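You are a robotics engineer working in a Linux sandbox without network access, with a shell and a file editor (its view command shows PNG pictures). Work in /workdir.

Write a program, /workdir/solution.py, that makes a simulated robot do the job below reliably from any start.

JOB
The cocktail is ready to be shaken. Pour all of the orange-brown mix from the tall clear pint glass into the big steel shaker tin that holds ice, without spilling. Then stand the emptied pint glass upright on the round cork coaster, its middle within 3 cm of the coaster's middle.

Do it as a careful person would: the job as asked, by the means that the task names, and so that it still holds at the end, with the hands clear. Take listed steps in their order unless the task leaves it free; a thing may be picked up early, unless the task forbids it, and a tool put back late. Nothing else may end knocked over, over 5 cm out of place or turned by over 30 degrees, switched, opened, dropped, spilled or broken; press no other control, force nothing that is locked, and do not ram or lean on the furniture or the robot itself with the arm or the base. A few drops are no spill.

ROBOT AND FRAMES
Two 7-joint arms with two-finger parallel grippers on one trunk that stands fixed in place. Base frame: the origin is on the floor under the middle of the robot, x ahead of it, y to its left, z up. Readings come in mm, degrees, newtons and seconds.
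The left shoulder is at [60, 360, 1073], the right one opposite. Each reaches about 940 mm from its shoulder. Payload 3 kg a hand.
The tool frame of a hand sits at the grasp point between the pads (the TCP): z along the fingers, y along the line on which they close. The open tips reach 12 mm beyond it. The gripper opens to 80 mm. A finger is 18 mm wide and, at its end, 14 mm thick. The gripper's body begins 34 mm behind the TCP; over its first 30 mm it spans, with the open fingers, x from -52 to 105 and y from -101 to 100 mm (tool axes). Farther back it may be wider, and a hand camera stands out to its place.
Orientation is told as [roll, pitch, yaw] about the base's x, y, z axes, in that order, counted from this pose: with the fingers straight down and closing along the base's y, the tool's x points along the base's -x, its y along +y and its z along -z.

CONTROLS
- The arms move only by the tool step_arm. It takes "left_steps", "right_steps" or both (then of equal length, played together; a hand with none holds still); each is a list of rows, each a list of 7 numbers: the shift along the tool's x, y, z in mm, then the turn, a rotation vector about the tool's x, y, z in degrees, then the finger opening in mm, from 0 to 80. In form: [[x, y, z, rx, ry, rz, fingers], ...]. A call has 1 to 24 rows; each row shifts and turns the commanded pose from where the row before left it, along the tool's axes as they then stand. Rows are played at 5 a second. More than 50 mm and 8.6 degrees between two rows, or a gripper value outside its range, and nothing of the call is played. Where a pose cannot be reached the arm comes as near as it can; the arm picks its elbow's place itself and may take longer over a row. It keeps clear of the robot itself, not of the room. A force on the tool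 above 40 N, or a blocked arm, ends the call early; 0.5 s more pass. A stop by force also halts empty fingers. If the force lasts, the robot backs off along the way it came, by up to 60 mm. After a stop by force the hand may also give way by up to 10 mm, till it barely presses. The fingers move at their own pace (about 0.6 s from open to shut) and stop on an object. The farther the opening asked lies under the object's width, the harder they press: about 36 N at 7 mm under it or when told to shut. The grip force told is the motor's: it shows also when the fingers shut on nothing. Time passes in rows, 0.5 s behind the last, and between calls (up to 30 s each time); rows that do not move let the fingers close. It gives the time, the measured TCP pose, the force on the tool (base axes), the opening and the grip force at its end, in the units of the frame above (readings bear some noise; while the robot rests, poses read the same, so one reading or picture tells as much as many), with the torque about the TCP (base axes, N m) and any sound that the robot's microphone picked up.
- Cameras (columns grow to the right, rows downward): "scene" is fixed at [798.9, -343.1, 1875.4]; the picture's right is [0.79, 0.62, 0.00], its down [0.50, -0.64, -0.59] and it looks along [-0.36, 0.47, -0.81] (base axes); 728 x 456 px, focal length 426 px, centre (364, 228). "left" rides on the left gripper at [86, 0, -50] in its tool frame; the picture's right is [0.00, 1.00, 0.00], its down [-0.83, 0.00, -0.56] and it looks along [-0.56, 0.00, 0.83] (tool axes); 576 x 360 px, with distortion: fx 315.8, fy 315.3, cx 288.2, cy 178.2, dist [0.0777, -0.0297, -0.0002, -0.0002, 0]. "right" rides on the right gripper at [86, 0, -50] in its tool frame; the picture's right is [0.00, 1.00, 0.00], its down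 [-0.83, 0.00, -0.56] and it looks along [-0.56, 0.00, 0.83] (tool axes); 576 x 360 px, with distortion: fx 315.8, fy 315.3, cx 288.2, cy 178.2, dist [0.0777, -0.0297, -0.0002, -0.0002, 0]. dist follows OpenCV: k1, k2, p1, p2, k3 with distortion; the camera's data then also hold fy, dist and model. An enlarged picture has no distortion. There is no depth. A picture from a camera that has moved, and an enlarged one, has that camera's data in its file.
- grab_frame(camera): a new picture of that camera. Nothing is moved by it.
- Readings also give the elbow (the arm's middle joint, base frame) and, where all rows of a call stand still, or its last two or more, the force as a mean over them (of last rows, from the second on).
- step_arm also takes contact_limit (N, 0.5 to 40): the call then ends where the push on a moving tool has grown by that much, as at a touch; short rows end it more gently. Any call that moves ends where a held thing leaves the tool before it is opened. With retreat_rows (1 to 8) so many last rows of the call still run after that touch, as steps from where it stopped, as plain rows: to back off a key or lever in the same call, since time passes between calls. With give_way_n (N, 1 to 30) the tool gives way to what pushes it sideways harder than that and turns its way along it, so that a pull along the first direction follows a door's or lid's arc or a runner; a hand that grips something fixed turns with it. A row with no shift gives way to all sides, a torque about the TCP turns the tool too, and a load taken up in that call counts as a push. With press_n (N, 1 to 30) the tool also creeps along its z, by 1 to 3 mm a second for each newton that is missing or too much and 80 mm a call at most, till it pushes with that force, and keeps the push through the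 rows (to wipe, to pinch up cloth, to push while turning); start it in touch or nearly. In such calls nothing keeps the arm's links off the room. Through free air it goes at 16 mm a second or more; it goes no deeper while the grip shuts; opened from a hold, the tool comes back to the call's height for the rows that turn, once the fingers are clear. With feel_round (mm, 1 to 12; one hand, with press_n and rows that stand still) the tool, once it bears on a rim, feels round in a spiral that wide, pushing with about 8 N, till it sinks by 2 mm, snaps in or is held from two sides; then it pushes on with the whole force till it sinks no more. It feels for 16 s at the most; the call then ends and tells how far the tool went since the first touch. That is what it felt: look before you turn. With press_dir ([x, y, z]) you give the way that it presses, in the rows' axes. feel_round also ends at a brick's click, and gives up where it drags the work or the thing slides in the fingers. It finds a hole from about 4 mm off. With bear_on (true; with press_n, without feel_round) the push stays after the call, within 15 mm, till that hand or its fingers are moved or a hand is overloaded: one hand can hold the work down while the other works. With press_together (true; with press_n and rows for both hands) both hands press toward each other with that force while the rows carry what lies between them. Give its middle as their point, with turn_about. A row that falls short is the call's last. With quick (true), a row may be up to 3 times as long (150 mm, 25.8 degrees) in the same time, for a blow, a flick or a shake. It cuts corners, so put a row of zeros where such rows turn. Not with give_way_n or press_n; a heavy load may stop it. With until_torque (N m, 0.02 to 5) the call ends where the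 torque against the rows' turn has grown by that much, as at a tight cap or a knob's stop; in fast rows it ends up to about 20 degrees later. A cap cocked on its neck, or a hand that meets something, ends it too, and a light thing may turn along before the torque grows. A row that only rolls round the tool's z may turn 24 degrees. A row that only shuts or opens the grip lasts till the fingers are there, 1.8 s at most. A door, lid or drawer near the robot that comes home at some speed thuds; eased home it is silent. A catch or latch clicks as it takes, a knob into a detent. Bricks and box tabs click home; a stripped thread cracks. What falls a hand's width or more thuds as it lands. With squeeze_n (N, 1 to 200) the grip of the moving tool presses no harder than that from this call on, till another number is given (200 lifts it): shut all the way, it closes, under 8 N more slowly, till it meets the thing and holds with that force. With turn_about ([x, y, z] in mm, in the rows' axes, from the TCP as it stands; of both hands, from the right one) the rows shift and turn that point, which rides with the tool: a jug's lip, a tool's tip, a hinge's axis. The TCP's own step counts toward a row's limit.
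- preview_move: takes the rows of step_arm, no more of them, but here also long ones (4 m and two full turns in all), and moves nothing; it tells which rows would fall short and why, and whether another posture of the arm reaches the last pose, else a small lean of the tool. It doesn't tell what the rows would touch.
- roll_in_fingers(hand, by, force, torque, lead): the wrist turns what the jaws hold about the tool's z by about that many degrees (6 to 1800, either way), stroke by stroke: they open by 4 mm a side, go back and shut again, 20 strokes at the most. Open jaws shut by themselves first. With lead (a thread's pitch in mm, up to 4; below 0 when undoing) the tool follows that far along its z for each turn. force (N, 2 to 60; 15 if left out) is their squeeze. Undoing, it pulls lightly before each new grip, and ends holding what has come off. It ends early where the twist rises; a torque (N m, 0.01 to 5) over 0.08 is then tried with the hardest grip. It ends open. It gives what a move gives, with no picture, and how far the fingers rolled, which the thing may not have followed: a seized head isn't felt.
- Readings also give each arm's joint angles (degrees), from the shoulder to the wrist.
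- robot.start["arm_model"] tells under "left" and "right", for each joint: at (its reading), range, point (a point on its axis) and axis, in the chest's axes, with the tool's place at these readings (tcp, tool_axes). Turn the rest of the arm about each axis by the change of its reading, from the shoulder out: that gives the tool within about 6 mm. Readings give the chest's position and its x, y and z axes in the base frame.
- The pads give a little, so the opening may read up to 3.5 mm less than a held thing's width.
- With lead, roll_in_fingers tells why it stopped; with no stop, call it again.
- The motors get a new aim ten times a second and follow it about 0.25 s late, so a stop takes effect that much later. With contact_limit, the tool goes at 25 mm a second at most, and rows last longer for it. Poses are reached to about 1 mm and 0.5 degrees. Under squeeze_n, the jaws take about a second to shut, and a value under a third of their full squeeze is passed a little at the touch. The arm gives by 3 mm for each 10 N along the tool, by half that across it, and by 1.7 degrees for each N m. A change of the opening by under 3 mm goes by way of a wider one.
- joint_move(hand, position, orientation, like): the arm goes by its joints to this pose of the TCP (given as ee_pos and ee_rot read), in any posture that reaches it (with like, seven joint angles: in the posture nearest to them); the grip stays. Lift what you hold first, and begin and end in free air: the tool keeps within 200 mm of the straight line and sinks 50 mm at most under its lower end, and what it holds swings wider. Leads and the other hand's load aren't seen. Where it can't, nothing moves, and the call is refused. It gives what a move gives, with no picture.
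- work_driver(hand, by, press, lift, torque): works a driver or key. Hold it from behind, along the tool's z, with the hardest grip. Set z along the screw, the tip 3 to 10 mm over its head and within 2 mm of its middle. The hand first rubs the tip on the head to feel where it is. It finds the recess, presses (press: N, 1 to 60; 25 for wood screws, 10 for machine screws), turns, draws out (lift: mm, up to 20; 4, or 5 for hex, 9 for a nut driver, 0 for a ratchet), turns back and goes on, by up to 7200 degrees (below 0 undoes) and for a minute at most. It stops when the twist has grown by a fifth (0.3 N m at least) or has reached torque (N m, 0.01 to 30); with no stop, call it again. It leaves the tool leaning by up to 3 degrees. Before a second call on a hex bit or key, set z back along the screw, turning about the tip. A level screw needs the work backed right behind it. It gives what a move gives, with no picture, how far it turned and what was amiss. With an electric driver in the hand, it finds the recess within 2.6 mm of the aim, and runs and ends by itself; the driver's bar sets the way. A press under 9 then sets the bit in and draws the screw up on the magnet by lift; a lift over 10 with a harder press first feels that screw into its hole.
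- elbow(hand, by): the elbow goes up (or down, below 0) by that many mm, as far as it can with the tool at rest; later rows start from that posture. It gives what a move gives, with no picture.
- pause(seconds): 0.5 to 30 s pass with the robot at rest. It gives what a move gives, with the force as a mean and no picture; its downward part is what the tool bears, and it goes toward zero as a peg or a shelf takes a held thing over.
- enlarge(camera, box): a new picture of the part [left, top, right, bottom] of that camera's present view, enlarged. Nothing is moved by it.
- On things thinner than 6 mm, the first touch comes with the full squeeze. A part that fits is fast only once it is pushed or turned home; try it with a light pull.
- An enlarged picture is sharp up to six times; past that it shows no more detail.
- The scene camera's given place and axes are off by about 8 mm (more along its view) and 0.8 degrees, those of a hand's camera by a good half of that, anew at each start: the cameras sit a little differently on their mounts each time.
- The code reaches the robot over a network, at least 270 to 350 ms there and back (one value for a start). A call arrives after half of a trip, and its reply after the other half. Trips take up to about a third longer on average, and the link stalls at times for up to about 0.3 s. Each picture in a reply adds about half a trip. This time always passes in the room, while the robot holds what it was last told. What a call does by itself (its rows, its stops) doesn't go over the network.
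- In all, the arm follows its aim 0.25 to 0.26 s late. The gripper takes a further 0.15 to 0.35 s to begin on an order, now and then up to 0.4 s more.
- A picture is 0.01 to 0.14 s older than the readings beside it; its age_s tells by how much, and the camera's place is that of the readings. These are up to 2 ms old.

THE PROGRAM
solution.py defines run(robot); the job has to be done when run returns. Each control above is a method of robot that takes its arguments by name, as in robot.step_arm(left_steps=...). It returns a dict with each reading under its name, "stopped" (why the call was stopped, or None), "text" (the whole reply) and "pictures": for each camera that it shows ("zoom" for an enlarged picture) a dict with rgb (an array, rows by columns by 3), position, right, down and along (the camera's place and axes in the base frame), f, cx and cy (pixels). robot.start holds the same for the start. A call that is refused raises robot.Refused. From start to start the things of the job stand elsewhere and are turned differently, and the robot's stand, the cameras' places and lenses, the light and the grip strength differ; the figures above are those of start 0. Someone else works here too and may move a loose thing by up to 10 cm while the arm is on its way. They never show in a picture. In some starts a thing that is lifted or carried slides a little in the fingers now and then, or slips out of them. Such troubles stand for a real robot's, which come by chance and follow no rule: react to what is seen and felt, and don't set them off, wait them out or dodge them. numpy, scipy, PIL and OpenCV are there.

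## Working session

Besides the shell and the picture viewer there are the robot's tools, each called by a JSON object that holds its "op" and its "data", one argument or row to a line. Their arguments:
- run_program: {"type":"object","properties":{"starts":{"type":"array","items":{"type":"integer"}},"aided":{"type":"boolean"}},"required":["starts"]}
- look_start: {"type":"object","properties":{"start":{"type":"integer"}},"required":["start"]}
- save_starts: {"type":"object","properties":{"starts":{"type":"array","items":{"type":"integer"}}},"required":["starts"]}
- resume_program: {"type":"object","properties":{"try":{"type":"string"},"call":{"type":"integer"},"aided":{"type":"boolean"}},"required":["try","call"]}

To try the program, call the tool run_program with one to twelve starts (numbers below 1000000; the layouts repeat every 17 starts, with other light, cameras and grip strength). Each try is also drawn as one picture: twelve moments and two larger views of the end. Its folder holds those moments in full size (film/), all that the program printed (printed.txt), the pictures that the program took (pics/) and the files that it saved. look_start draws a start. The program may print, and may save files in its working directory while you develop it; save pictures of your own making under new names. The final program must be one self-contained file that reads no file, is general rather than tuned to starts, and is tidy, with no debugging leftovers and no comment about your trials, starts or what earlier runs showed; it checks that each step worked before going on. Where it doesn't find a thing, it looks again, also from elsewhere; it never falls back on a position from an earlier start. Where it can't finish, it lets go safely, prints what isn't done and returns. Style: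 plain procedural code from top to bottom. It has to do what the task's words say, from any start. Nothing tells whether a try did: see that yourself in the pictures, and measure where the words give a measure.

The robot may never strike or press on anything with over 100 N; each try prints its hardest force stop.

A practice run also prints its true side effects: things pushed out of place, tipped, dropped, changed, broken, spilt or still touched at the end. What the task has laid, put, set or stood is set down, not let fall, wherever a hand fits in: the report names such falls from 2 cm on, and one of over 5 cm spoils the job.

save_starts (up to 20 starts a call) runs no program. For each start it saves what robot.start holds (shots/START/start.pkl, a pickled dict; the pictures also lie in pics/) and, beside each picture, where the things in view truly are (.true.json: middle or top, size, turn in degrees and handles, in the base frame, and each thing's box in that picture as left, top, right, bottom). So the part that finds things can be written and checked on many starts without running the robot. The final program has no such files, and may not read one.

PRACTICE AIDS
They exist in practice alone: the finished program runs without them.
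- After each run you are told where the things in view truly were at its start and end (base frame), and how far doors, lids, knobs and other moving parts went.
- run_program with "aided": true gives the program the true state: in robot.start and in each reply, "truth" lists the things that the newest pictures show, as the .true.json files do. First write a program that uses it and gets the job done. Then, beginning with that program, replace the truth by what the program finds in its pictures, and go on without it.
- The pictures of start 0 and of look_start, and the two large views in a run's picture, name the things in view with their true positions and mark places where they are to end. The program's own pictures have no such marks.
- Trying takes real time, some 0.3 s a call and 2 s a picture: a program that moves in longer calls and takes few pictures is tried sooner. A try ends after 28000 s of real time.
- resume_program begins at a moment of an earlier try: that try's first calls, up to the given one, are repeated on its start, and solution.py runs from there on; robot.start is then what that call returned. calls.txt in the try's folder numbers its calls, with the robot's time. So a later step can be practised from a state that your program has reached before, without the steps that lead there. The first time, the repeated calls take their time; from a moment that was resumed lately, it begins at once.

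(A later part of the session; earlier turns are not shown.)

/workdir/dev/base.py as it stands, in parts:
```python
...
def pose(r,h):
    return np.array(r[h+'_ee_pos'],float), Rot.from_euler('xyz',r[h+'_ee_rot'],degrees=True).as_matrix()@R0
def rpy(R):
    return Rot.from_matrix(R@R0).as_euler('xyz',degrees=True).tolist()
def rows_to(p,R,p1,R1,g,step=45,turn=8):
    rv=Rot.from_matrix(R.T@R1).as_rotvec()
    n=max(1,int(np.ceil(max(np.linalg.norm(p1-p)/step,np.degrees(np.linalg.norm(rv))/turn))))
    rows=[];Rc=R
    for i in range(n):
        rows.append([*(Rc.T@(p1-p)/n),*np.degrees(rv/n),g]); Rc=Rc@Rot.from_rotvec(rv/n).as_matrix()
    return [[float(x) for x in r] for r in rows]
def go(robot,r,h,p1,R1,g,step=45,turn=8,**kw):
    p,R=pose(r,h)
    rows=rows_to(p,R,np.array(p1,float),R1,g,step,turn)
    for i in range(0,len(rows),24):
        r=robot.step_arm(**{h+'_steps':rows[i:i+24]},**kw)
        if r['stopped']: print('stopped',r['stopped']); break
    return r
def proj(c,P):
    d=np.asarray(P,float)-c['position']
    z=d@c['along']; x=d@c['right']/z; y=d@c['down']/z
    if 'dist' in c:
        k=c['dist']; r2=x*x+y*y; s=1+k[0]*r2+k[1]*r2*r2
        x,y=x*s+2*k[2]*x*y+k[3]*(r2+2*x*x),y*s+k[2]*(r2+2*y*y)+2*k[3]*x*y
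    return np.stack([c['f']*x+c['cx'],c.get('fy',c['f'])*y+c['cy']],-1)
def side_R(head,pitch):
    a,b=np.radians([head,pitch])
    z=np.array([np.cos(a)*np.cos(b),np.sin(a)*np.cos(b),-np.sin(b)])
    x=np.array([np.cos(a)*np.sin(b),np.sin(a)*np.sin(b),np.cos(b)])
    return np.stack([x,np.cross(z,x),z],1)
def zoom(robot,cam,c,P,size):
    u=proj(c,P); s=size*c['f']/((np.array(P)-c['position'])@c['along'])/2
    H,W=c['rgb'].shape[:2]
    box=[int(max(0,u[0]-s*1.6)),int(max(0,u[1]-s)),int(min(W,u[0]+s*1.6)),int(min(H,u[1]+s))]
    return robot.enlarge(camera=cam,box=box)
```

```bash
cd /workdir; cat > dev/e2.py <<'E'
def tr(r,name):
    for t in r.get('truth') or []:
        if t['name']==name: return t
def show(r,tag):
    print(tag,'t',r['time_s'],r['right_ee_pos'],r['right_ee_rot'],'F',r['right_force'],'T',r['right_torque'],'gap',r['right_finger_gap'],r['right_gripper_force'],'q',r['right_joint angles'],r['stopped'],[l for l in r['text'].split('\n') if ':' not in l or l.split(':')[0].split('_')[0] not in('left','right','time','chest position','chest axes')])
LOG=[]
def snap(robot,r,cam):
    z=robot.grab_frame(camera=cam); LOG.append((r,z)); pickle.dump(LOG,open('log.pkl','wb')); print('   glass',tr(z,'pint mixing glass')); return z
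def run(robot):
    r=robot.start; sc=r['pictures']['scene']
    G=np.array(tr(r,'pint mixing glass')['centre']);T=np.array(tr(r,'steel shaker tin')['centre']);C=np.array(tr(r,'coaster')['centre'])
    r=go(robot,r,'left',[420,430,1500],pose(r,'left')[1],80)
    head=0;R=side_R(head,15);f=np.array([np.cos(np.radians(head)),np.sin(np.radians(head)),0])
    pg=np.array([G[0],G[1],910+66])-f*10
    r=robot.joint_move(hand='right',position=(pg-f*70+[0,0,250]).tolist(),orientation=rpy(R),like=[40,-10,10,135,-105,40,-25]);show(r,'jm')
    snap(robot,r,'right')
    r=go(robot,r,'right',pg-f*70+[0,0,100],R,80);show(r,'down');snap(robot,r,'right')
    r=go(robot,r,'right',pg-f*55,R,80,20);show(r,'down');snap(robot,r,'right')
    z=zoom(robot,'scene',sc,G,300)
    r=go(robot,r,'right',pg,R,80,8);show(r,'in');snap(robot,r,'right')
    r=robot.pause(seconds=1);show(r,'pause')
    r=robot.step_arm(right_steps=[[0,0,0,0,0,0,0]]*3);show(r,'shut');snap(robot,r,'right')
    z=zoom(robot,'scene',sc,G,300)
    r=go(robot,r,'right',pg+[0,0,30],R,0,10);show(r,'lift')
    r=robot.pause(seconds=1);show(r,'pause');snap(robot,r,'right')
    r=go(robot,r,'right',pg+[0,0,170],R,0,20);show(r,'lift')
    head=15;R=side_R(head,15);f=np.array([np.cos(np.radians(head)),np.sin(np.radians(head)),0]);l=np.array([-f[1],f[0],0])
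    lip=R.T@(f*10+l*43.5+[0,0,147-66])
    def pp(phi):
        Rp=Rot.from_rotvec(-f*np.radians(phi)).as_matrix()@R
        d=np.interp(phi,[0,30,62],[125,70,22]);H=np.interp(phi,[0,45,75,100],[60,48,24,18])
        return np.array([T[0],T[1],1088+H])-l*d-f*6-Rp@lip,Rp
    r=go(robot,r,'right',*pp(0),0,25,4);show(r,'tin');snap(robot,r,'right')
    def tilt(r,phis):
        p,Rc=pose(r,'right');rows=[]
        for phi in phis:
            p1,R1=pp(phi);rows+=rows_to(p,Rc,p1,R1,0);p,Rc=p1,R1
        r=robot.step_arm(right_steps=rows);show(r,'tilt %d'%phi)
        r=robot.pause(seconds=0.6);show(r,'pause')
        z=zoom(robot,'scene',sc,T+[0,-40,100],300);snap(robot,r,'right')
        return r
    r=tilt(r,np.arange(4,61,4))
    r=tilt(r,np.arange(61.5,76,1.5))
    r=tilt(r,np.arange(76,86,1))
    r=tilt(r,np.arange(86,96,1))
    r=tilt(r,np.arange(98,123,3))
    r=tilt(r,np.arange(120,-1,-6))
    head=-45;R=side_R(head,15);f=np.array([np.cos(np.radians(head)),np.sin(np.radians(head)),0])
    pc=np.array([C[0],C[1],916+66])-f*10
    r=go(robot,r,'right',pc+[0,0,140],R,0,25,5);show(r,'over');snap(robot,r,'right')
    r=go(robot,r,'right',pc+[0,0,12],R,0,20);show(r,'over');snap(robot,r,'right')
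    r=go(robot,r,'right',pc+[0,0,-8],R,0,2,contact_limit=3);show(r,'set')
    r=robot.pause(seconds=0.6);show(r,'pause')
    r=robot.step_arm(right_steps=[[0,0,0,0,0,0,80]]*3);show(r,'open');snap(robot,r,'right')
    r=go(robot,r,'right',pc-f*55+[0,0,10],R,80,10);show(r,'back');snap(robot,r,'right')
    r=go(robot,r,'right',pc-f*70+[0,0,200],R,80,30);show(r,'up');snap(robot,r,'right')
E
cat dev/base.py dev/e2.py > solution.py
```

```text
(no output)
```

{"op": "run_program", "data": {
  "starts": [0],
  "aided": true
}}

```text
start 0: the program ran to its end; ended at 84 s after 56 calls; force stops 0; side effects: none; picture: runs/003_start0/film.png
truly, at the start (base frame, mm): pint mixing glass middle [449.0, -24.0, 983.0], turned 57.0 degrees; steel shaker tin middle [675.0, 215.0, 999.0], turned 90.0 degrees; coaster middle [637.0, -85.0, 913.0], turned 76.0 degrees; bottle cap middle [430.0, 428.0, 1163.0], turned 68.0 degrees; bottle cap middle [530.0, 478.0, 1206.0], turned 60.0 degrees
truly, at the end (base frame, mm): pint mixing glass middle [636.0, -85.0, 989.0], turned 12.0 degrees; steel shaker tin middle [675.0, 215.0, 999.0], turned 90.0 degrees; coaster middle [637.0, -85.0, 913.0], turned 76.0 degrees; ice cube middle [657.0, 192.0, 1040.0], turned -133.0 degrees; ice cube middle [647.0, 215.0, 1034.0], turned -154.0 degrees; ice cube middle [667.0, 220.0, 1049.0], turned 171.0 degrees; small rocks glass middle [434.0, -156.0, 949.0], turned 102.0 degrees; bottle cap middle [530.0, 478.0, 1206.0], turned 60.0 degrees; ice cube middle [659.0, 241.0, 1034.0], turned 120.0 degrees; red bitter shot glass middle [505.0, 161.0, 943.0], turned 82.0 degrees; ice cube middle [701.0, 219.0, 1019.0], turned 52.0 degrees; syrup shot glass middle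 [481.0, -211.0, 943.0], turned 62.0 degrees; bottle cap middle [430.0, 428.0, 1163.0], turned 68.0 degrees; lime shot glass middle [466.0, 214.0, 943.0], turned 60.0 degrees; bottle cap middle [415.0, 538.0, 1136.0], turned 75.0 degrees; glass cabinet drawer middle [588.0, 32.0, 780.0], slid to 0.0 (shut 0.0, open 475.0)
truly, parts that move: glass cabinet drawer slides from 0 (shut) to 475 (open) mm: 0 at the start, 0 to 0 on the way, 0 at the end
 'yaw': 12.0, 'tilt': 0, 'foot_top_z': [1054.0, 1201.0]}
over t 71.2 [630.4, -77.5, 994.0] [-0.8, 74.9, 134.3] F [0.6, 0.3, -4.4] T [0.06, 0.02, -0.01] gap 72.6 36.1 q [67.0, 28.3, -27.7, 110.2, -71.8, 68.4, -47.7] None ["right joints allow a turn about the tool's z of: [170.0, -160.0]"]
   glass {'name': 'pint mixing glass', 'centre': [637.0, -85.0, 1001.0], 'size': [87.0, 87.0, 147.0], 'yaw': 12.0, 'tilt': 0, 'foot_top_z': [927.0, 1075.0]}
stopped stopped in row 8 (right hand): the force on the tool changed by as much as was asked; the commanded pose now lies on the row's line, as far along as the tool got
set t 74.3 [629.2, -78.5, 982.5] [-0.6, 74.9, 134.4] F [-0.5, -0.3, -3.0] T [0.01, 0.03, -0.01] gap 72.6 35.3 q [66.8, 29.3, -27.5, 110.4, -71.8, 68.0, -46.6] stopped in row 8 (right hand): the force on the tool changed by as much as was asked; the commanded pose now lies on the row's line, as far along as the tool got ["right joints allow a turn about the tool's z of: [170.0, -160.0]", "stopped in row 8 (right hand): the force on the tool changed by as much as was asked; the commanded pose now lies on the row's line, as far along as the tool got"]
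pause t 75.8 [629.3, -78.5, 982.7] [-0.7, 74.9, 134.3] F [-0.3, -0.2, -3.6] T [0.02, 0.02, 0.0] gap 72.6 35.5 q [66.8, 29.3, -27.5, 110.4, -71.8, 68.0, -46.6] None []
open t 77.5 [629.3, -78.5, 982.5] [-0.7, 74.9, 134.3] F [0.2, -0.1, -0.7] T [-0.02, 0.02, 0.0] gap 79.9 0.0 q [66.7, 29.3, -27.4, 110.4, -71.8, 68.0, -46.5] None ["right joints allow a turn about the tool's z of: [170.0, -160.0]"]
   glass {'name': 'pint mixing glass', 'centre': [636.0, -85.0, 989.0], 'size': [87.0, 87.0, 147.0], 'yaw': 12.0, 'tilt': 0, 'foot_top_z': [916.0, 1063.0]}
back t 80.1 [589.9, -39.9, 990.1] [0.5, 75.1, 135.3] F [0.7, -0.1, -0.5] T [-0.01, 0.01, -0.02] gap 79.9 0.1 q [70.4, 28.3, -24.7, 110.0, -68.6, 74.0, -47.1] None ["right joints allow a turn about the tool's z of: [170.0, -160.0]"]
   glass {'name': 'pint mixing glass', 'centre': [636.0, -85.0, 989.0], 'size': [87.0, 87.0, 147.0], 'yaw': 12.0, 'tilt': 0, 'foot_top_z': [916.0, 1063.0]}
up t 82.9 [580.6, -26.1, 1183.6] [0.9, 75.0, 135.6] F [0.5, 0.9, -0.1] T [-0.03, -0.03, -0.02] gap 79.9 0.0 q [72.3, 13.0, -23.4, 103.5, -69.8, 85.6, -65.1] None ["right joints allow a turn about the tool's z of: [180.0, -140.0]"]
   glass {'name': 'pint mixing glass', 'centre': [636.0, -85.0, 989.0], 'size': [87.0, 87.0, 147.0], 'yaw': 12.0, 'tilt': 0, 'foot_top_z': [916.0, 1063.0]}
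```

```bash
cd /workdir; tail -n +1 runs/003_start0/printed.txt | sed -e "s/\[\"right joints.*//" -e "s/'name': 'pint mixing glass', //" -e "s/'size': \[87.0, 87.0, 147.0\], //" | head -48 | cut -c1-260; cat > dev/mont.py <<'E'
import cv2,glob,sys,numpy as np,os
pat=sys.argv[1]; cols=int(sys.argv[2]); w=int(sys.argv[3])
f=sorted(sum([glob.glob(p) for p in pat.split(',')],[]))
if len(sys.argv)>4: f=eval('f['+sys.argv[4]+']')
h=w*5//8
ims=[]
for x in f:
    im=cv2.imread(x); s=min(w/im.shape[1],h/im.shape[0]); im=cv2.resize(im,None,fx=s,fy=s,interpolation=cv2.INTER_AREA)
    o=np.zeros((h,w,3),np.uint8);o[:im.shape[0],:im.shape[1]]=im[:h,:w]
    cv2.putText(o,x.split('/')[1][-10:]+' '+os.path.basename(x)[:-4],(5,16),0,0.5,(0,255,0),1);ims.append(o)
while len(ims)%cols: ims.append(ims[0]*0)
cv2.imwrite('/workdir/dev/v.png',np.vstack([np.hstack(ims[i:i+cols]) for i in range(0,len(ims),cols)]))
E
python3 dev/mont.py 'runs/003_start0/pics/*right.png' 4 480 1:; cp dev/v.png dev/v1.png;python3 dev/mont.py 'runs/003_start0/pics/*zoom.png' 3 560
```

```text
jm t 5.8 [369.2, -24.0, 1225.5] [0.2, 74.9, -179.6] F [-0.5, 0.6, -0.3] T [0.02, 0.02, 0.02] gap 80.0 0.1 q [75.9, -34.3, -8.3, 147.0, -87.8, 66.8, -71.3] None []
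   glass {'centre': [449.0, -24.0, 983.0], 'yaw': 57.0, 'tilt': 0, 'foot_top_z': [910.0, 1057.0]}
down t 8.0 [369.6, -24.8, 1074.4] [-1.0, 75.1, 179.0] F [-0.1, 0.0, -0.5] T [0.03, 0.01, 0.01] gap 80.0 0.0 q [74.9, -20.6, -9.1, 155.2, -98.0, 65.1, -46.9] None 
   glass {'centre': [449.0, -24.0, 983.0], 'yaw': 57.0, 'tilt': 0, 'foot_top_z': [910.0, 1057.0]}
down t 10.4 [383.9, -23.8, 977.3] [0.5, 75.1, -179.8] F [0.4, 0.3, -0.3] T [-0.01, -0.02, 0.01] gap 80.0 0.1 q [73.0, -3.9, -9.0, 153.6, -105.2, 64.8, -30.5] None 
   glass {'centre': [449.0, -24.0, 983.0], 'yaw': 57.0, 'tilt': 0, 'foot_top_z': [910.0, 1057.0]}
in t 13.8 [438.7, -23.9, 976.5] [0.8, 75.0, -179.5] F [-0.3, 0.7, 0.3] T [-0.01, -0.02, -0.02] gap 80.0 0.0 q [68.3, 0.2, -12.4, 148.4, -112.0, 59.9, -30.1] None 
   glass {'centre': [449.0, -24.0, 983.0], 'yaw': 57.0, 'tilt': 0, 'foot_top_z': [910.0, 1057.0]}
pause t 16.3 [438.5, -23.9, 976.5] [0.7, 75.0, -179.5] F [-0.1, -0.9, 0.5] T [0.02, 0.01, 0.01] gap 80.0 0.0 q [68.3, 0.2, -12.4, 148.5, -112.0, 59.9, -30.1] None []
shut t 18.1 [439.0, -23.7, 976.6] [0.4, 75.1, -179.5] F [-0.9, -0.5, 0.5] T [0.01, -0.01, 0.02] gap 72.8 36.0 q [68.2, 0.2, -12.5, 148.5, -112.6, 59.7, -29.9] None 
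   glass {'centre': [449.0, -24.0, 983.0], 'yaw': 57.0, 'tilt': 0, 'foot_top_z': [910.0, 1057.0]}
lift t 20.7 [439.5, -24.6, 1005.7] [0.4, 74.9, -179.5] F [-0.6, 0.0, -4.3] T [0.03, 0.03, 0.01] gap 72.8 36.0 q [67.6, -4.6, -12.3, 149.0, -110.9, 58.7, -34.7] None 
pause t 22.6 [439.5, -24.6, 1005.8] [0.4, 75.0, -179.5] F [0.1, 0.2, -4.4] T [-0.04, 0.02, -0.01] gap 72.8 35.9 q [67.6, -4.6, -12.3, 149.0, -110.9, 58.7, -34.6] None []
   glass {'centre': [449.0, -24.0, 1013.0], 'yaw': 57.0, 'tilt': 0, 'foot_top_z': [939.0, 1086.0]}
lift t 25.6 [440.6, -24.0, 1145.9] [-0.8, 74.7, 179.0] F [0.5, 0.3, -5.2] T [-0.03, 0.07, -0.02] gap 72.8 36.2 q [68.5, -21.8, -13.3, 146.1, -100.1, 56.6, -58.0] None 
tin t 28.9 [703.2, 48.4, 1067.2] [-0.9, 75.2, -165.8] F [0.3, 0.1, -4.8] T [-0.03, 0.04, 0.02] gap 72.8 35.5 q [53.1, 26.5, -23.8, 96.9, -135.5, 18.5, -28.2] None 
   glass {'centre': [713.0, 50.0, 1075.0], 'yaw': 72.0, 'tilt': 0, 'foot_top_z': [1001.0, 1149.0]}
tilt 60 t 33.3 [688.5, 98.8, 1121.9] [81.7, 28.9, -92.3] F [-0.2, 0.3, -5.1] T [-0.02, 0.06, 0.05] gap 72.8 35.6 q [70.5, 28.9, -36.1, 95.2, -104.9, 33.0, -108.7] None 
pause t 34.8 [688.6, 98.6, 1122.1] [81.7, 28.9, -92.3] F [0.5, 0.8, -3.9] T [0.02, 0.07, 0.0] gap 72.8 35.7 q [70.5, 28.8, -36.1, 95.2, -104.9, 32.9, -108.6] None []
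   glass {'centre': [696.0, 107.0, 1125.0], 'yaw': 52.0, 'tilt': 60, 'foot_top_z': [1037.0, 1214.0]}
tilt 75 t 38.8 [687.9, 102.6, 1132.5] [85.9, 14.4, -90.2] F [0.0, -0.2, -3.9] T [0.0, 0.06, 0.01] gap 72.8 36.1 q [72.3, 29.4, -37.2, 94.8, -106.1, 36.1, -121.8] None 
pause t 40.2 [688.0, 102.6, 1132.4] [85.9, 14.5, -90.2] F [-0.1, 0.2, -4.6] T [0.02, 0.07, 0.0] gap 72.6 36.1 q [72.3, 29.4, -37.2, 94.8, -106.0, 36.0, -121.8] None []
   glass {'centre': [696.0, 112.0, 1134.0], 'yaw': 37.0, 'tilt': 75, 'foot_top_z': [1057.0, 1211.0]}
tilt 85 t 44.2 [687.4, 108.4, 1145.6] [88.5, 4.4, -90.3] F [-0.2, -0.7, -3.8] T [0.02, 0.05, 0.0] gap 72.6 35.8 q [73.5, 29.8, -37.9, 93.8, -105.8, 38.5, -132.1] None 
pause t 45.7 [687.5, 108.4, 1145.9] [88.5, 4.5, -90.3] F [-0.1, -0.7, -3.1] T [-0.01, 0.04, 0.01] gap 72.6 36.2 q [73.5, 29.8, -37.9, 93.8, -105.7, 38.5, -132.1] None []
   glass {'centre': [695.0, 118.0, 1146.0], 'yaw': 22.0, 'tilt': 85, 'foot_top_z': [1081.0, 1212.0]}
tilt 95 t 49.6 [684.8, 114.7, 1158.2] [91.3, -4.7, -90.3] F [0.0, 0.9, -3.7] T [-0.01, 0.05, 0.02] gap 72.6 35.6 q [74.9, 30.1, -38.7, 93.1, -107.1, 40.5, -140.1] None 
pause t 51.1 [684.9, 114.9, 1158.1] [91.3, -4.7, -90.3] F [-0.6, 0.1, -4.1] T [0.02, 0.03, 0.03] gap 72.6 35.9 q [74.9, 30.1, -38.7, 93.1, -107.1, 40.5, -140.1] None []
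   glass {'centre': [692.0, 124.0, 1157.0], 'yaw': 8.0, 'tilt': 95, 'foot_top_z': [1092.0, 1223.0]}
tilt 122 t 54.9 [677.3, 144.9, 1185.8] [99.3, -30.7, -92.3] F [0.2, 0.1, -3.3] T [0.01, 0.02, 0.0] gap 72.6 35.6 q [79.2, 33.2, -42.8, 89.5, -110.5, 42.2, -162.6] None 
pause t 56.3 [677.4, 145.1, 1185.8] [99.6, -31.1, -92.4] F [0.0, -0.8, -3.3] T [0.04, 0.05, 0.0] gap 72.6 35.7 q [79.2, 33.2, -42.9, 89.5, -110.7, 42.3, -162.8] None []
   glass {'centre': [685.0, 153.0, 1182.0], 'yaw': -24.0, 'tilt': 122, 'foot_top_z': [1092.0, 1272.0]}
tilt 0 t 62.5 [701.4, 49.0, 1066.8] [-0.6, 74.7, -165.7] F [-0.6, 0.8, -3.4] T [-0.04, 0.04, -0.02] gap 72.6 35.6 q [54.7, 26.6, -25.7, 96.9, -134.3, 17.8, -28.6] None 
pause t 64.0 [701.8, 48.7, 1066.7] [-0.1, 74.8, -165.2] F [0.1, -1.0, -4.2] T [0.0, 0.01, 0.01] gap 72.6 35.9 q [54.8, 26.7, -25.7, 96.9, -134.3, 17.8, -28.8] None []
   glass {'centre': [711.0, 51.0, 1074.0], 'yaw': 72.0, 'tilt': 0, 'foot_top_z': [1000.0, 1148.0]}
over t 68.4 [631.0, -78.0, 1120.8] [-0.7, 75.0, 134.4] F [0.1, 0.5, -3.3] T [0.01, 0.03, -0.01] gap 72.6 36.3 q [67.6, 16.4, -27.3, 108.3, -72.8, 74.8, -59.5] None 
   glass {'centre': [638.0, -85.0, 1128.0], 'yaw': 12.0, 'tilt': 0, 'foot_top_z': [1054.0, 1201.0]}
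over t 71.2 [630.4, -77.5, 994.0] [-0.8, 74.9, 134.3] F [0.6, 0.3, -4.4] T [0.06, 0.02, -0.01] gap 72.6 36.1 q [67.0, 28.3, -27.7, 110.2, -71.8, 68.4, -47.7] None 
   glass {'centre': [637.0, -85.0, 1001.0], 'yaw': 12.0, 'tilt': 0, 'foot_top_z': [927.0, 1075.0]}
stopped stopped in row 8 (right hand): the force on the tool changed by as much as was asked; the commanded pose now lies on the row's line, as far along as the tool got
set t 74.3 [629.2, -78.5, 982.5] [-0.6, 74.9, 134.4] F [-0.5, -0.3, -3.0] T [0.01, 0.03, -0.01] gap 72.6 35.3 q [66.8, 29.3, -27.5, 110.4, -71.8, 68.0, -46.6] stopped in row 8 (right hand): the force on the tool changed by as much as was asked; the commanded p
pause t 75.8 [629.3, -78.5, 982.7] [-0.7, 74.9, 134.3] F [-0.3, -0.2, -3.6] T [0.02, 0.02, 0.0] gap 72.6 35.5 q [66.8, 29.3, -27.5, 110.4, -71.8, 68.0, -46.6] None []
open t 77.5 [629.3, -78.5, 982.5] [-0.7, 74.9, 134.3] F [0.2, -0.1, -0.7] T [-0.02, 0.02, 0.0] gap 79.9 0.0 q [66.7, 29.3, -27.4, 110.4, -71.8, 68.0, -46.5] None 
   glass {'centre': [636.0, -85.0, 989.0], 'yaw': 12.0, 'tilt': 0, 'foot_top_z': [916.0, 1063.0]}
back t 80.1 [589.9, -39.9, 990.1] [0.5, 75.1, 135.3] F [0.7, -0.1, -0.5] T [-0.01, 0.01, -0.02] gap 79.9 0.1 q [70.4, 28.3, -24.7, 110.0, -68.6, 74.0, -47.1] None 
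   glass {'centre': [636.0, -85.0, 989.0], 'yaw': 12.0, 'tilt': 0, 'foot_top_z': [916.0, 1063.0]}
up t 82.9 [580.6, -26.1, 1183.6] [0.9, 75.0, 135.6] F [0.5, 0.9, -0.1] T [-0.03, -0.03, -0.02] gap 79.9 0.0 q [72.3, 13.0, -23.4, 103.5, -69.8, 85.6, -65.1] None 
   glass {'centre': [636.0, -85.0, 989.0], 'yaw': 12.0, 'tilt': 0, 'foot_top_z': [916.0, 1063.0]}
```

View /workdir/dev/v1.png

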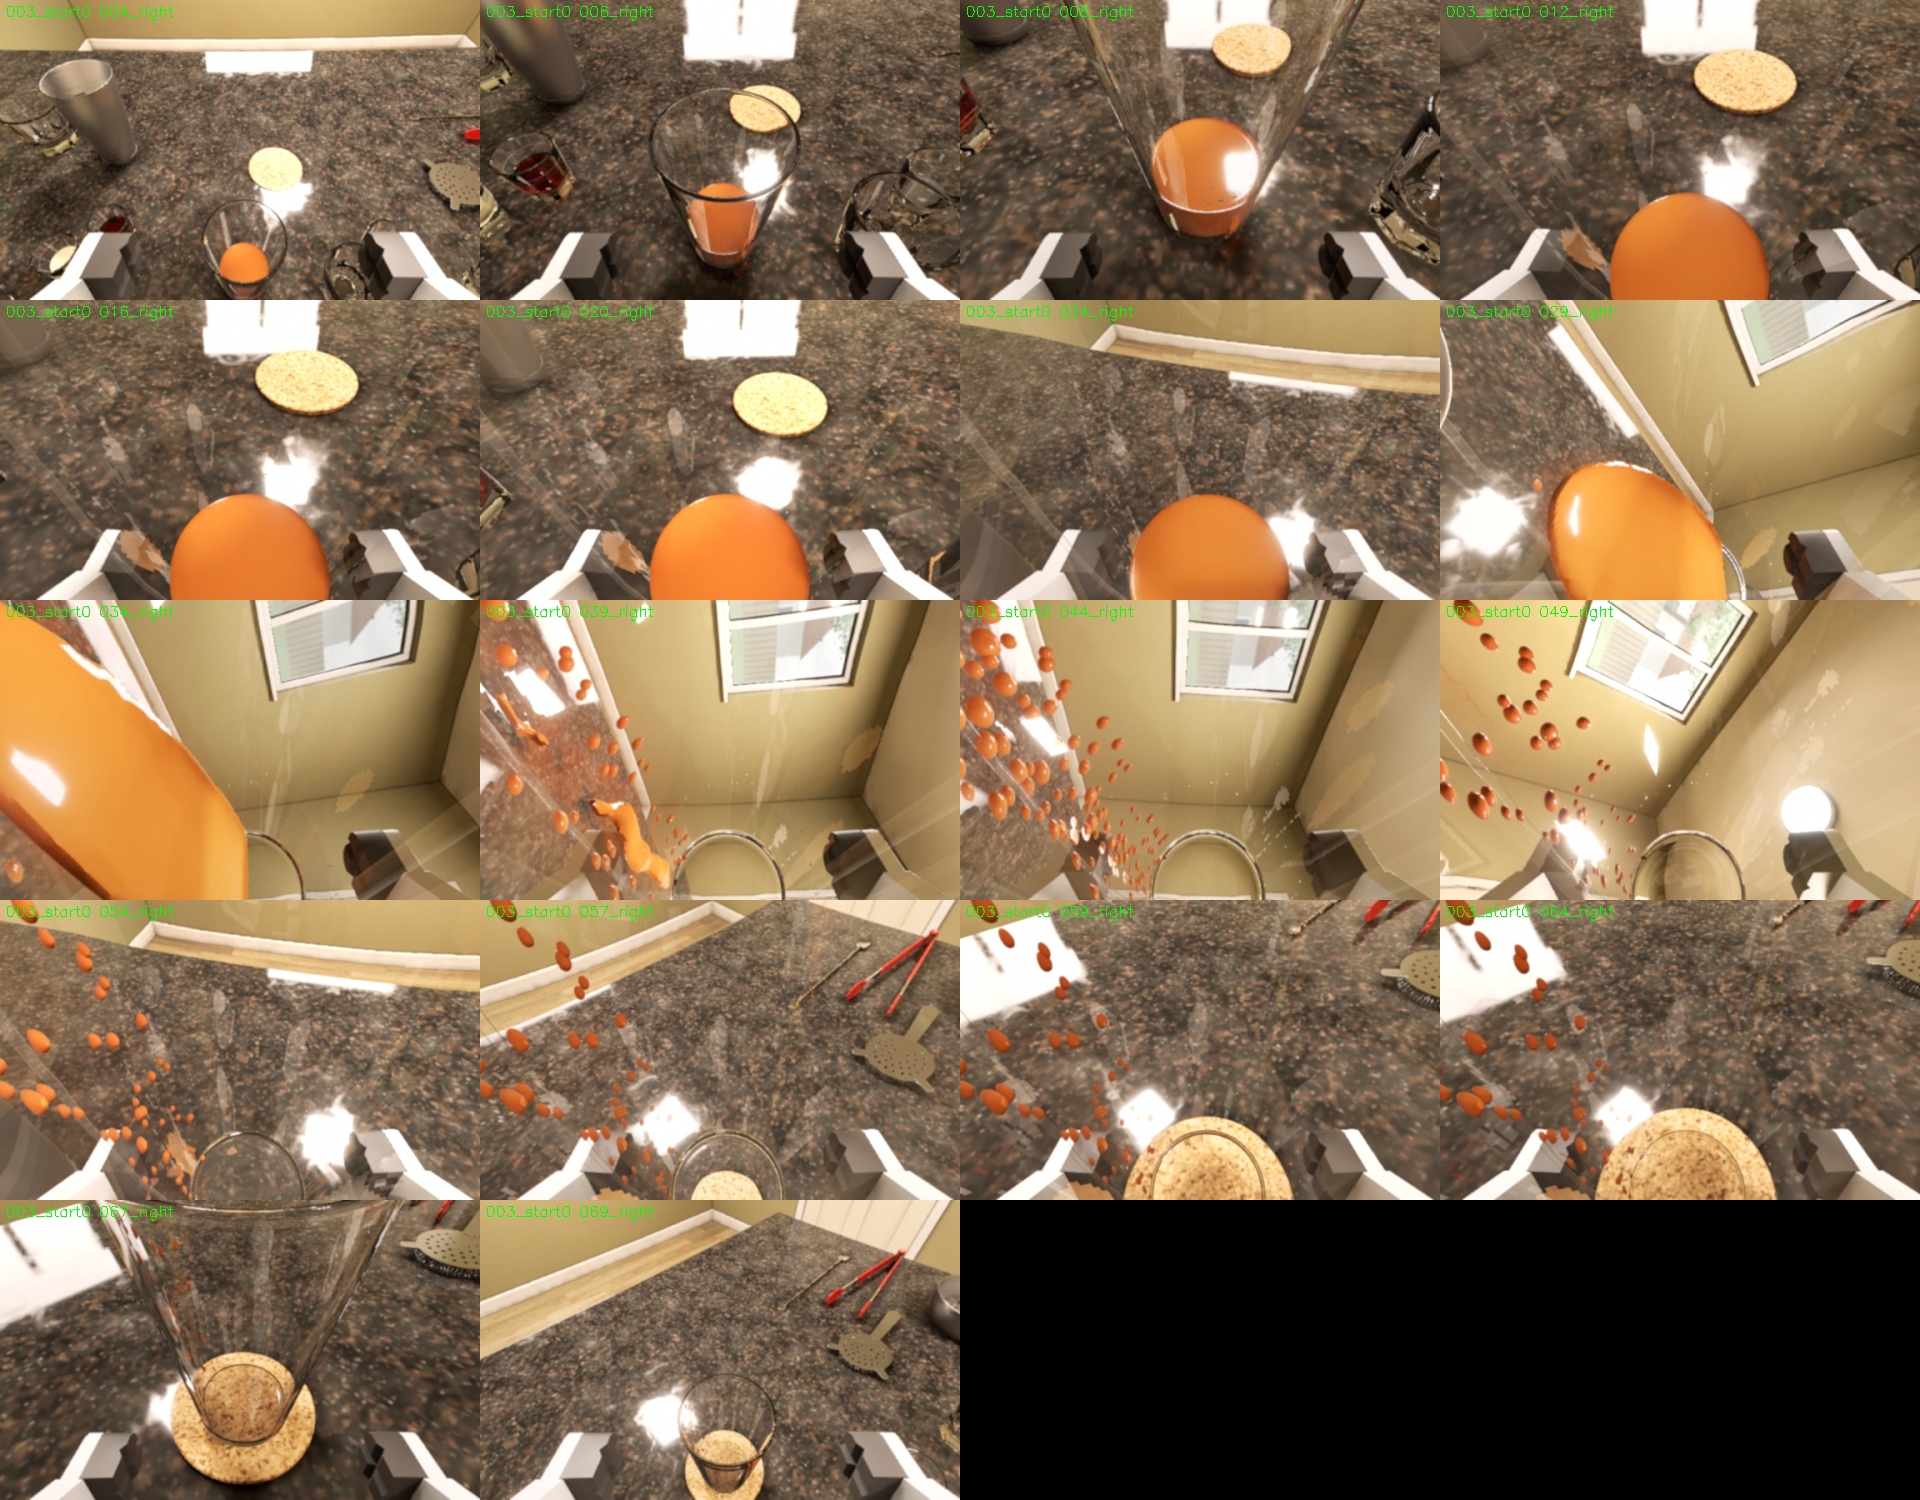

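View /workdir/dev/v.png

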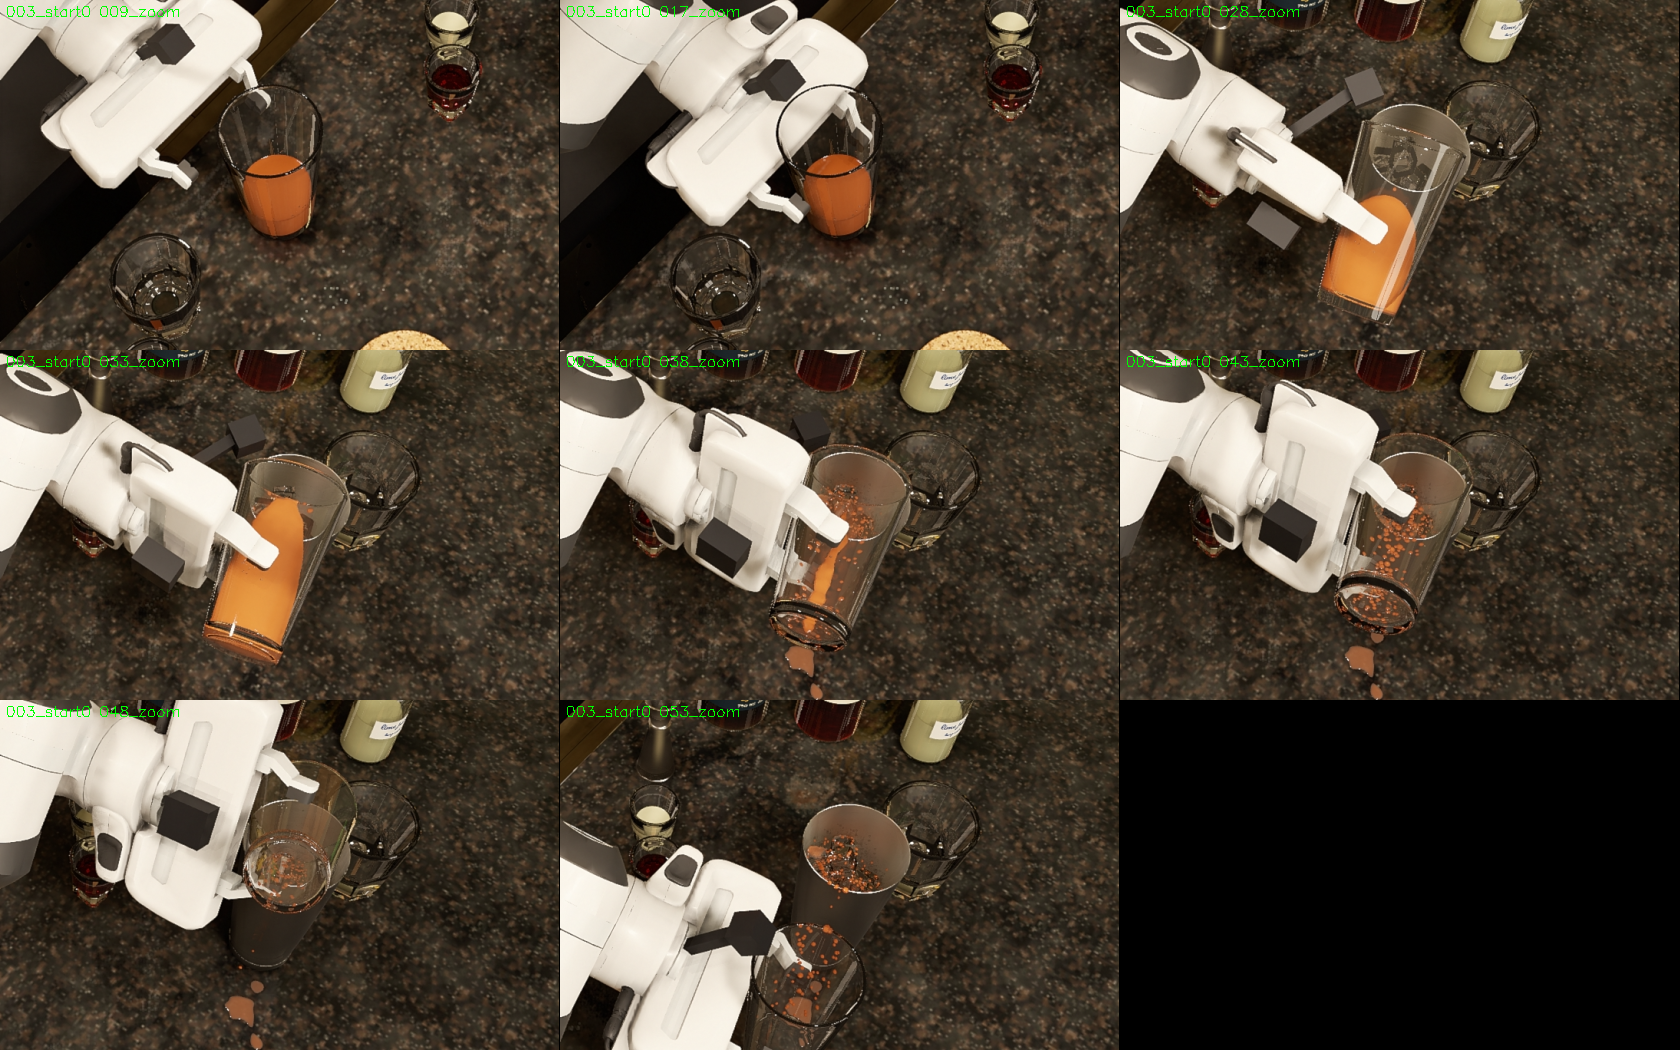

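View /workdir/runs/003_start0/film.png

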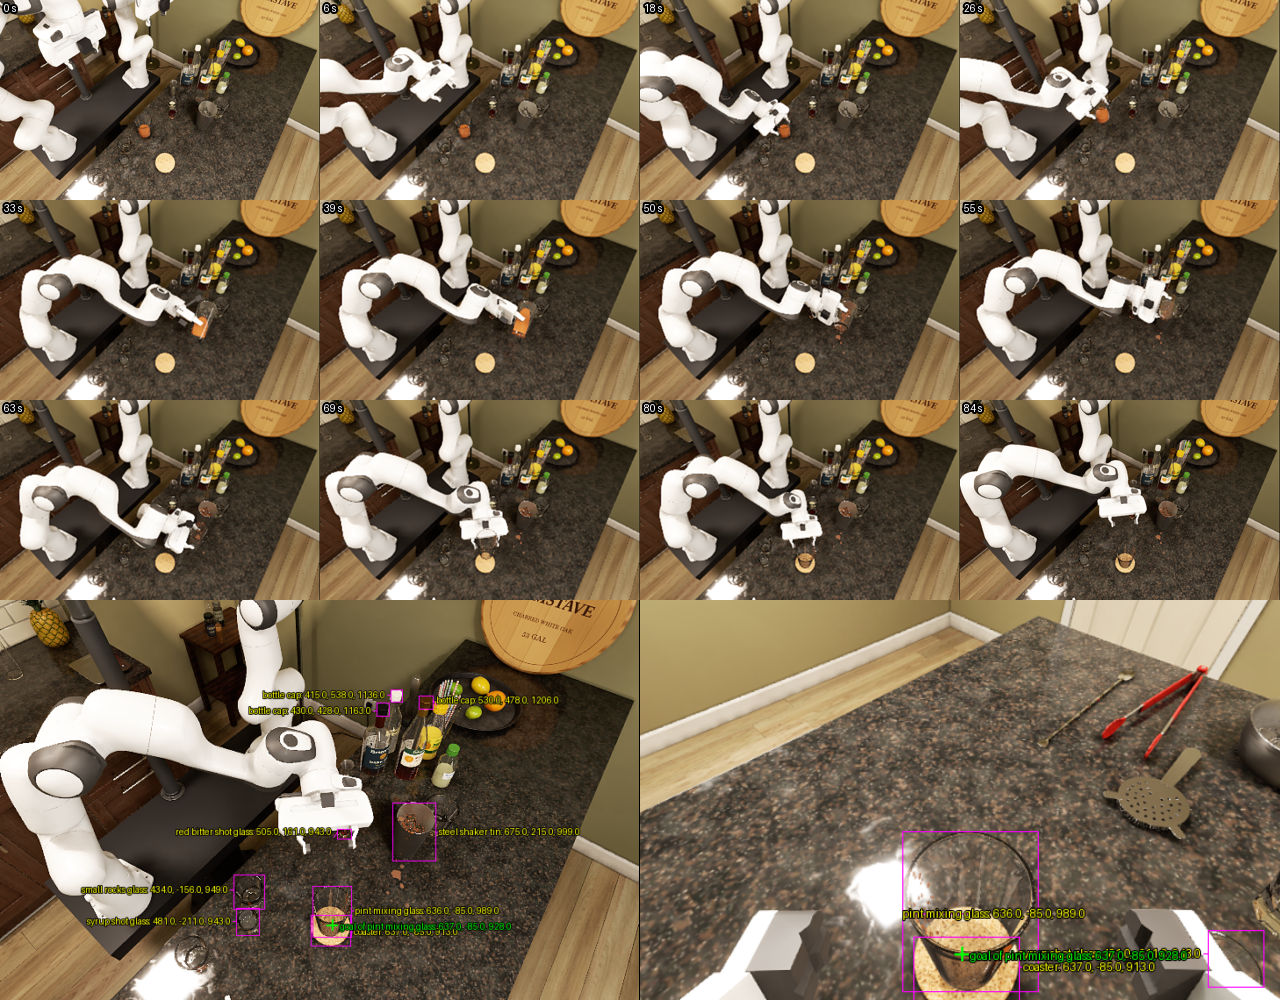

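```bash
cd /workdir; cat runs/003_start0/calls.txt | tr '\n' ';'; python3 - <<'E'
exec(open('dev/base.py').read())
import json
L=pickle.load(open('runs/003_start0/log.pkl','rb'))
for i in (0,1,2,3,7): print({k:v for k,v in L[i][1]['pictures']['right'].items() if k!='rgb'})
out=[]
for i in (1,2,3,12):
    c=L[i][1]['pictures']['right']; im=cv2.resize(c['rgb'][...,::-1],None,fx=1.5,fy=1.5,interpolation=cv2.INTER_CUBIC)
    a=np.linspace(0,2*np.pi,40)
    G=[449,-24,910] if i<12 else [636,-85,916]
    for h,r in ((0,29.5),(147,43.5),(48,31)):
        for u in proj(c,np.c_[r*np.cos(a),r*np.sin(a),a*0+h]+G): cv2.circle(im,tuple(int(x) for x in np.clip(u*1.5,-1e4,1e4)),1,(0,255,0),-1)
    out.append(im)
cv2.imwrite('dev/v.png',np.vstack([np.hstack(out[:2]),np.hstack(out[2:])]))
E
```

```text
1 2.1 s step_arm;2 5.8 s joint_move;3 6.2 s grab_frame;4 8.0 s step_arm;5 8.3 s grab_frame;6 10.4 s step_arm;7 10.8 s grab_frame;8 11.3 s enlarge;9 13.8 s step_arm;10 14.2 s grab_frame;11 16.3 s pause;12 18.1 s step_arm;13 18.5 s grab_frame;14 19.1 s enlarge;15 20.7 s step_arm;16 22.6 s pause;17 22.9 s grab_frame;18 25.6 s step_arm;19 28.9 s step_arm;20 29.2 s grab_frame;21 33.3 s step_arm;22 34.8 s pause;23 35.1 s enlarge;24 35.7 s grab_frame;25 38.8 s step_arm;26 40.2 s pause;27 40.6 s enlarge;28 41.2 s grab_frame;29 44.2 s step_arm;30 45.7 s pause;31 46.0 s enlarge;32 46.6 s grab_frame;33 49.6 s step_arm;34 51.1 s pause;35 51.5 s enlarge;36 52.0 s grab_frame;37 54.9 s step_arm;38 56.3 s pause;39 56.7 s enlarge;40 57.2 s grab_frame;41 62.5 s step_arm;42 64.0 s pause;43 64.3 s enlarge;44 64.9 s grab_frame;45 68.4 s step_arm;46 68.7 s grab_frame;47 71.2 s step_arm;48 71.6 s grab_frame;49 74.3 s step_arm;50 75.8 s pause;51 77.5 s step_arm;52 77.8 s grab_frame;53 80.1 s step_arm;54 80.5 s grab_frame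;55 82.9 s step_arm;56 83.3 s grab_frame;{'position': array([ 343.4,  -23.8, 1322.5]), 'right': array([ 1.1e-03, -1.0e+00, -3.0e-04]), 'down': array([-7.595e-01, -7.000e-04, -6.505e-01]), 'along': array([ 0.6505,  0.0009, -0.7595]), 'f': 315.8, 'cx': 288.2, 'cy': 178.2, 'fy': 315.3, 'dist': array([ 0.0777, -0.0297, -0.0002, -0.0002,  0.    ]), 'model': 'radial', 'age_s': 0.036}
{'position': array([ 343.2,  -24.6, 1171.3]), 'right': array([-0.001 , -1.    , -0.0022]), 'down': array([-0.7572,  0.0023, -0.6532]), 'along': array([ 0.6532,  0.0009, -0.7572]), 'f': 315.8, 'cx': 288.2, 'cy': 178.2, 'fy': 315.3, 'dist': array([ 0.0777, -0.0297, -0.0002, -0.0002,  0.    ]), 'model': 'radial', 'age_s': 0.052}
{'position': array([ 357.6,  -23. , 1074. ]), 'right': array([-0.0046, -1.    ,  0.0041]), 'down': array([-0.7574,  0.0008, -0.6529]), 'along': array([ 0.6529, -0.0062, -0.7574]), 'f': 315.8, 'cx': 288.2, 'cy': 178.2, 'fy': 315.3, 'dist': array([ 0.0777, -0.0297, -0.0002, -0.0002,  0.    ]), 'model': 'radial', 'age_s': 0.027}
{'position': array([ 412.6,  -22.9, 1072.9]), 'right': array([-0.0047, -1.    ,  0.0043]), 'down': array([-0.7576,  0.0008, -0.6527]), 'along': array([ 0.6527, -0.0063, -0.7576]), 'f': 315.8, 'cx': 288.2, 'cy': 178.2, 'fy': 315.3, 'dist': array([ 0.0777, -0.0297, -0.0002, -0.0002,  0.    ]), 'model': 'radial', 'age_s': 0.028}
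{'position': array([ 641.6,  172.6, 1170.5]), 'right': array([ 0.1253, -0.4836,  0.8662]), 'down': array([-0.5881, -0.7394, -0.3278]), 'along': array([ 0.799 , -0.4683, -0.3771]), 'f': 315.8, 'cx': 288.2, 'cy': 178.2, 'fy': 315.3, 'dist': array([ 0.0777, -0.0297, -0.0002, -0.0002,  0.    ]), 'model': 'radial', 'age_s': 0.045}
```

View /workdir/dev/v.png

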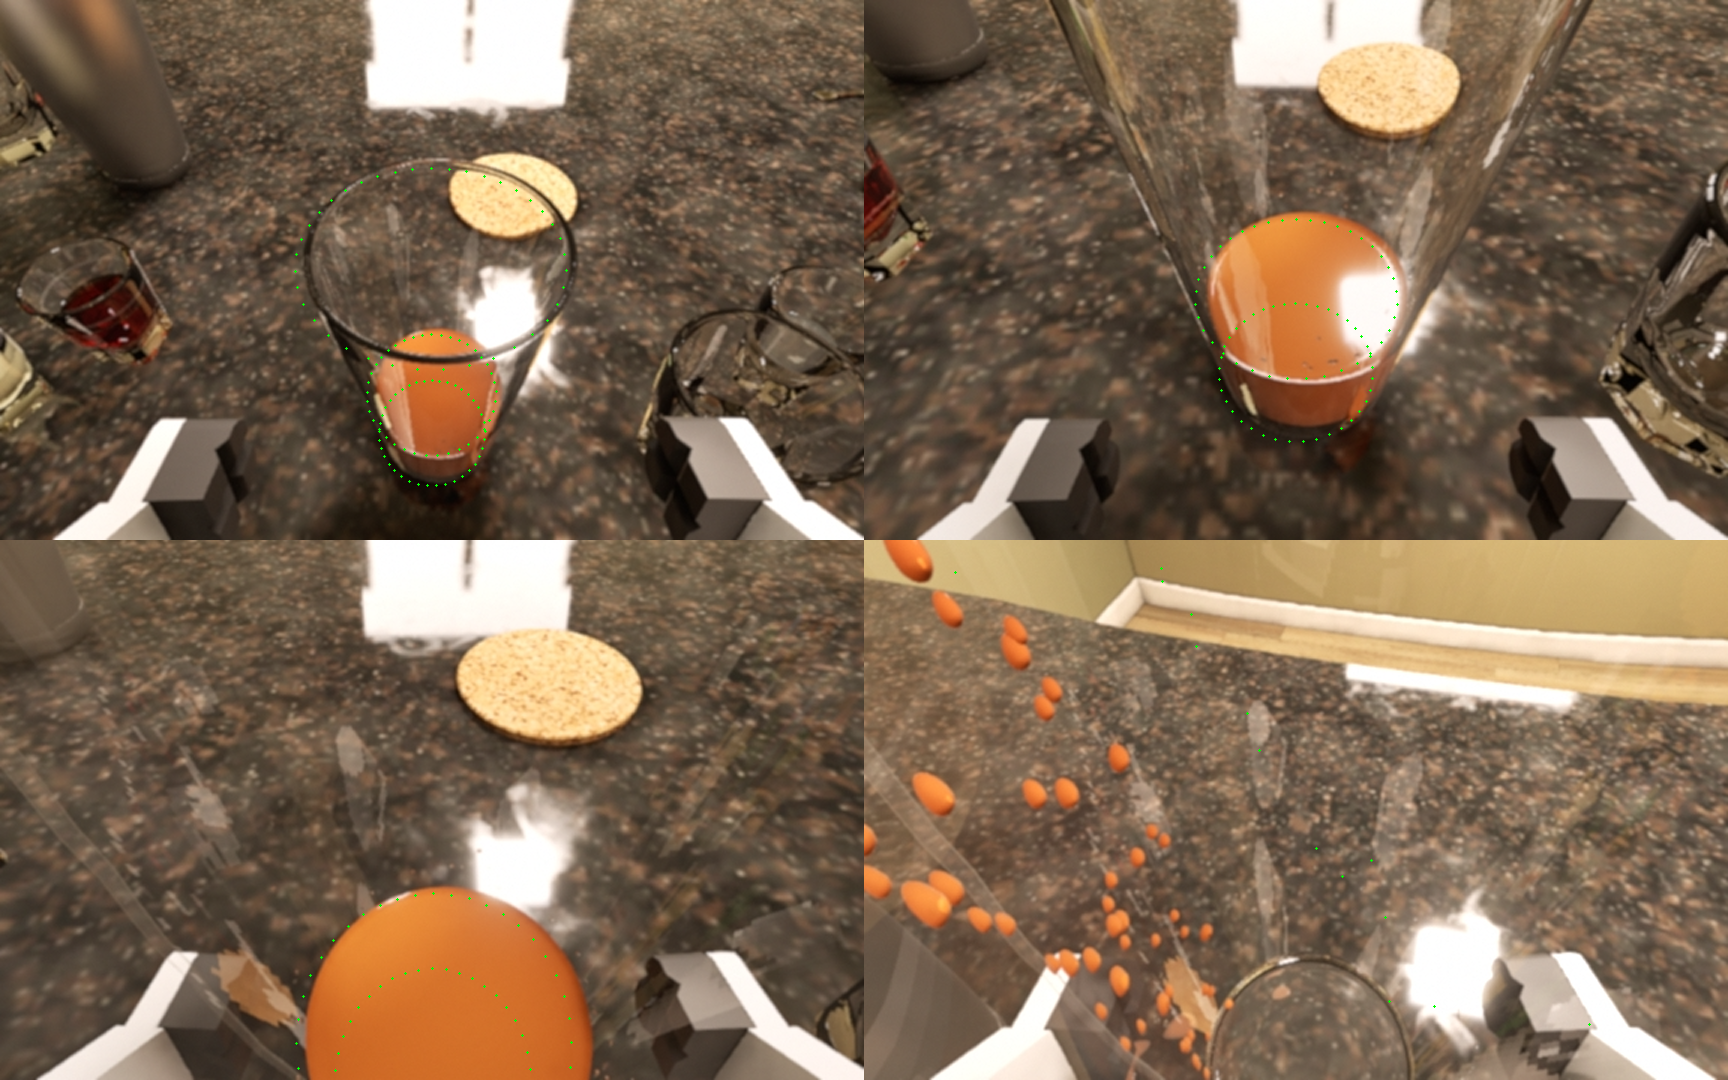

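```bash
cd /workdir; cat > dev/e3.py <<'E'
def run(robot):
    r=robot.pause(seconds=0.5); sc=robot.grab_frame(camera='scene')['pictures']['scene']
    T=np.array([675,215,999.])
    head=15;R=side_R(head,15);f=np.array([np.cos(np.radians(head)),np.sin(np.radians(head)),0]);l=np.array([-f[1],f[0],0])
    lip=R.T@(f*10+l*43.5+[0,0,147-66])
    def pp(phi):
        Rp=Rot.from_rotvec(-f*np.radians(phi)).as_matrix()@R
        d=np.interp(phi,[0,30,62],[125,70,20]);H=np.interp(phi,[0,45,75,100],[60,48,24,16])
        return np.array([T[0],T[1],1088+H])-l*d-f*3-Rp@lip,Rp
    def tilt(r,phis):
        p,Rc=pose(r,'right');rows=[]
        for phi in phis:
            p1,R1=pp(phi);rows+=rows_to(p,Rc,p1,R1,0,turn=8.5);p,Rc=p1,R1
        r=robot.step_arm(right_steps=rows);print(phi,r['time_s'],r['right_joint angles'],r['stopped'])
        return r
    r=tilt(r,np.arange(4,61,4))
    r=tilt(r,PH)
    zoom(robot,'scene',sc,T+[0,-60,0],300);robot.grab_frame(camera='right')
    r=robot.pause(seconds=3);robot.grab_frame(camera='right')
    r=robot.pause(seconds=6);robot.grab_frame(camera='right')
    r=tilt(r,np.arange(PH[-1],-1,-6))
    r=go(robot,r,'right',[520,-100,1250],side_R(-10,15),0);robot.grab_frame(camera='right')
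    zoom(robot,'scene',sc,T+[0,-30,-50],300)
PH=[64,70,78,86,94,102,110,118,126,132,135]
E
cat dev/base.py dev/e3.py > solution.py
```

```text
(no output)
```

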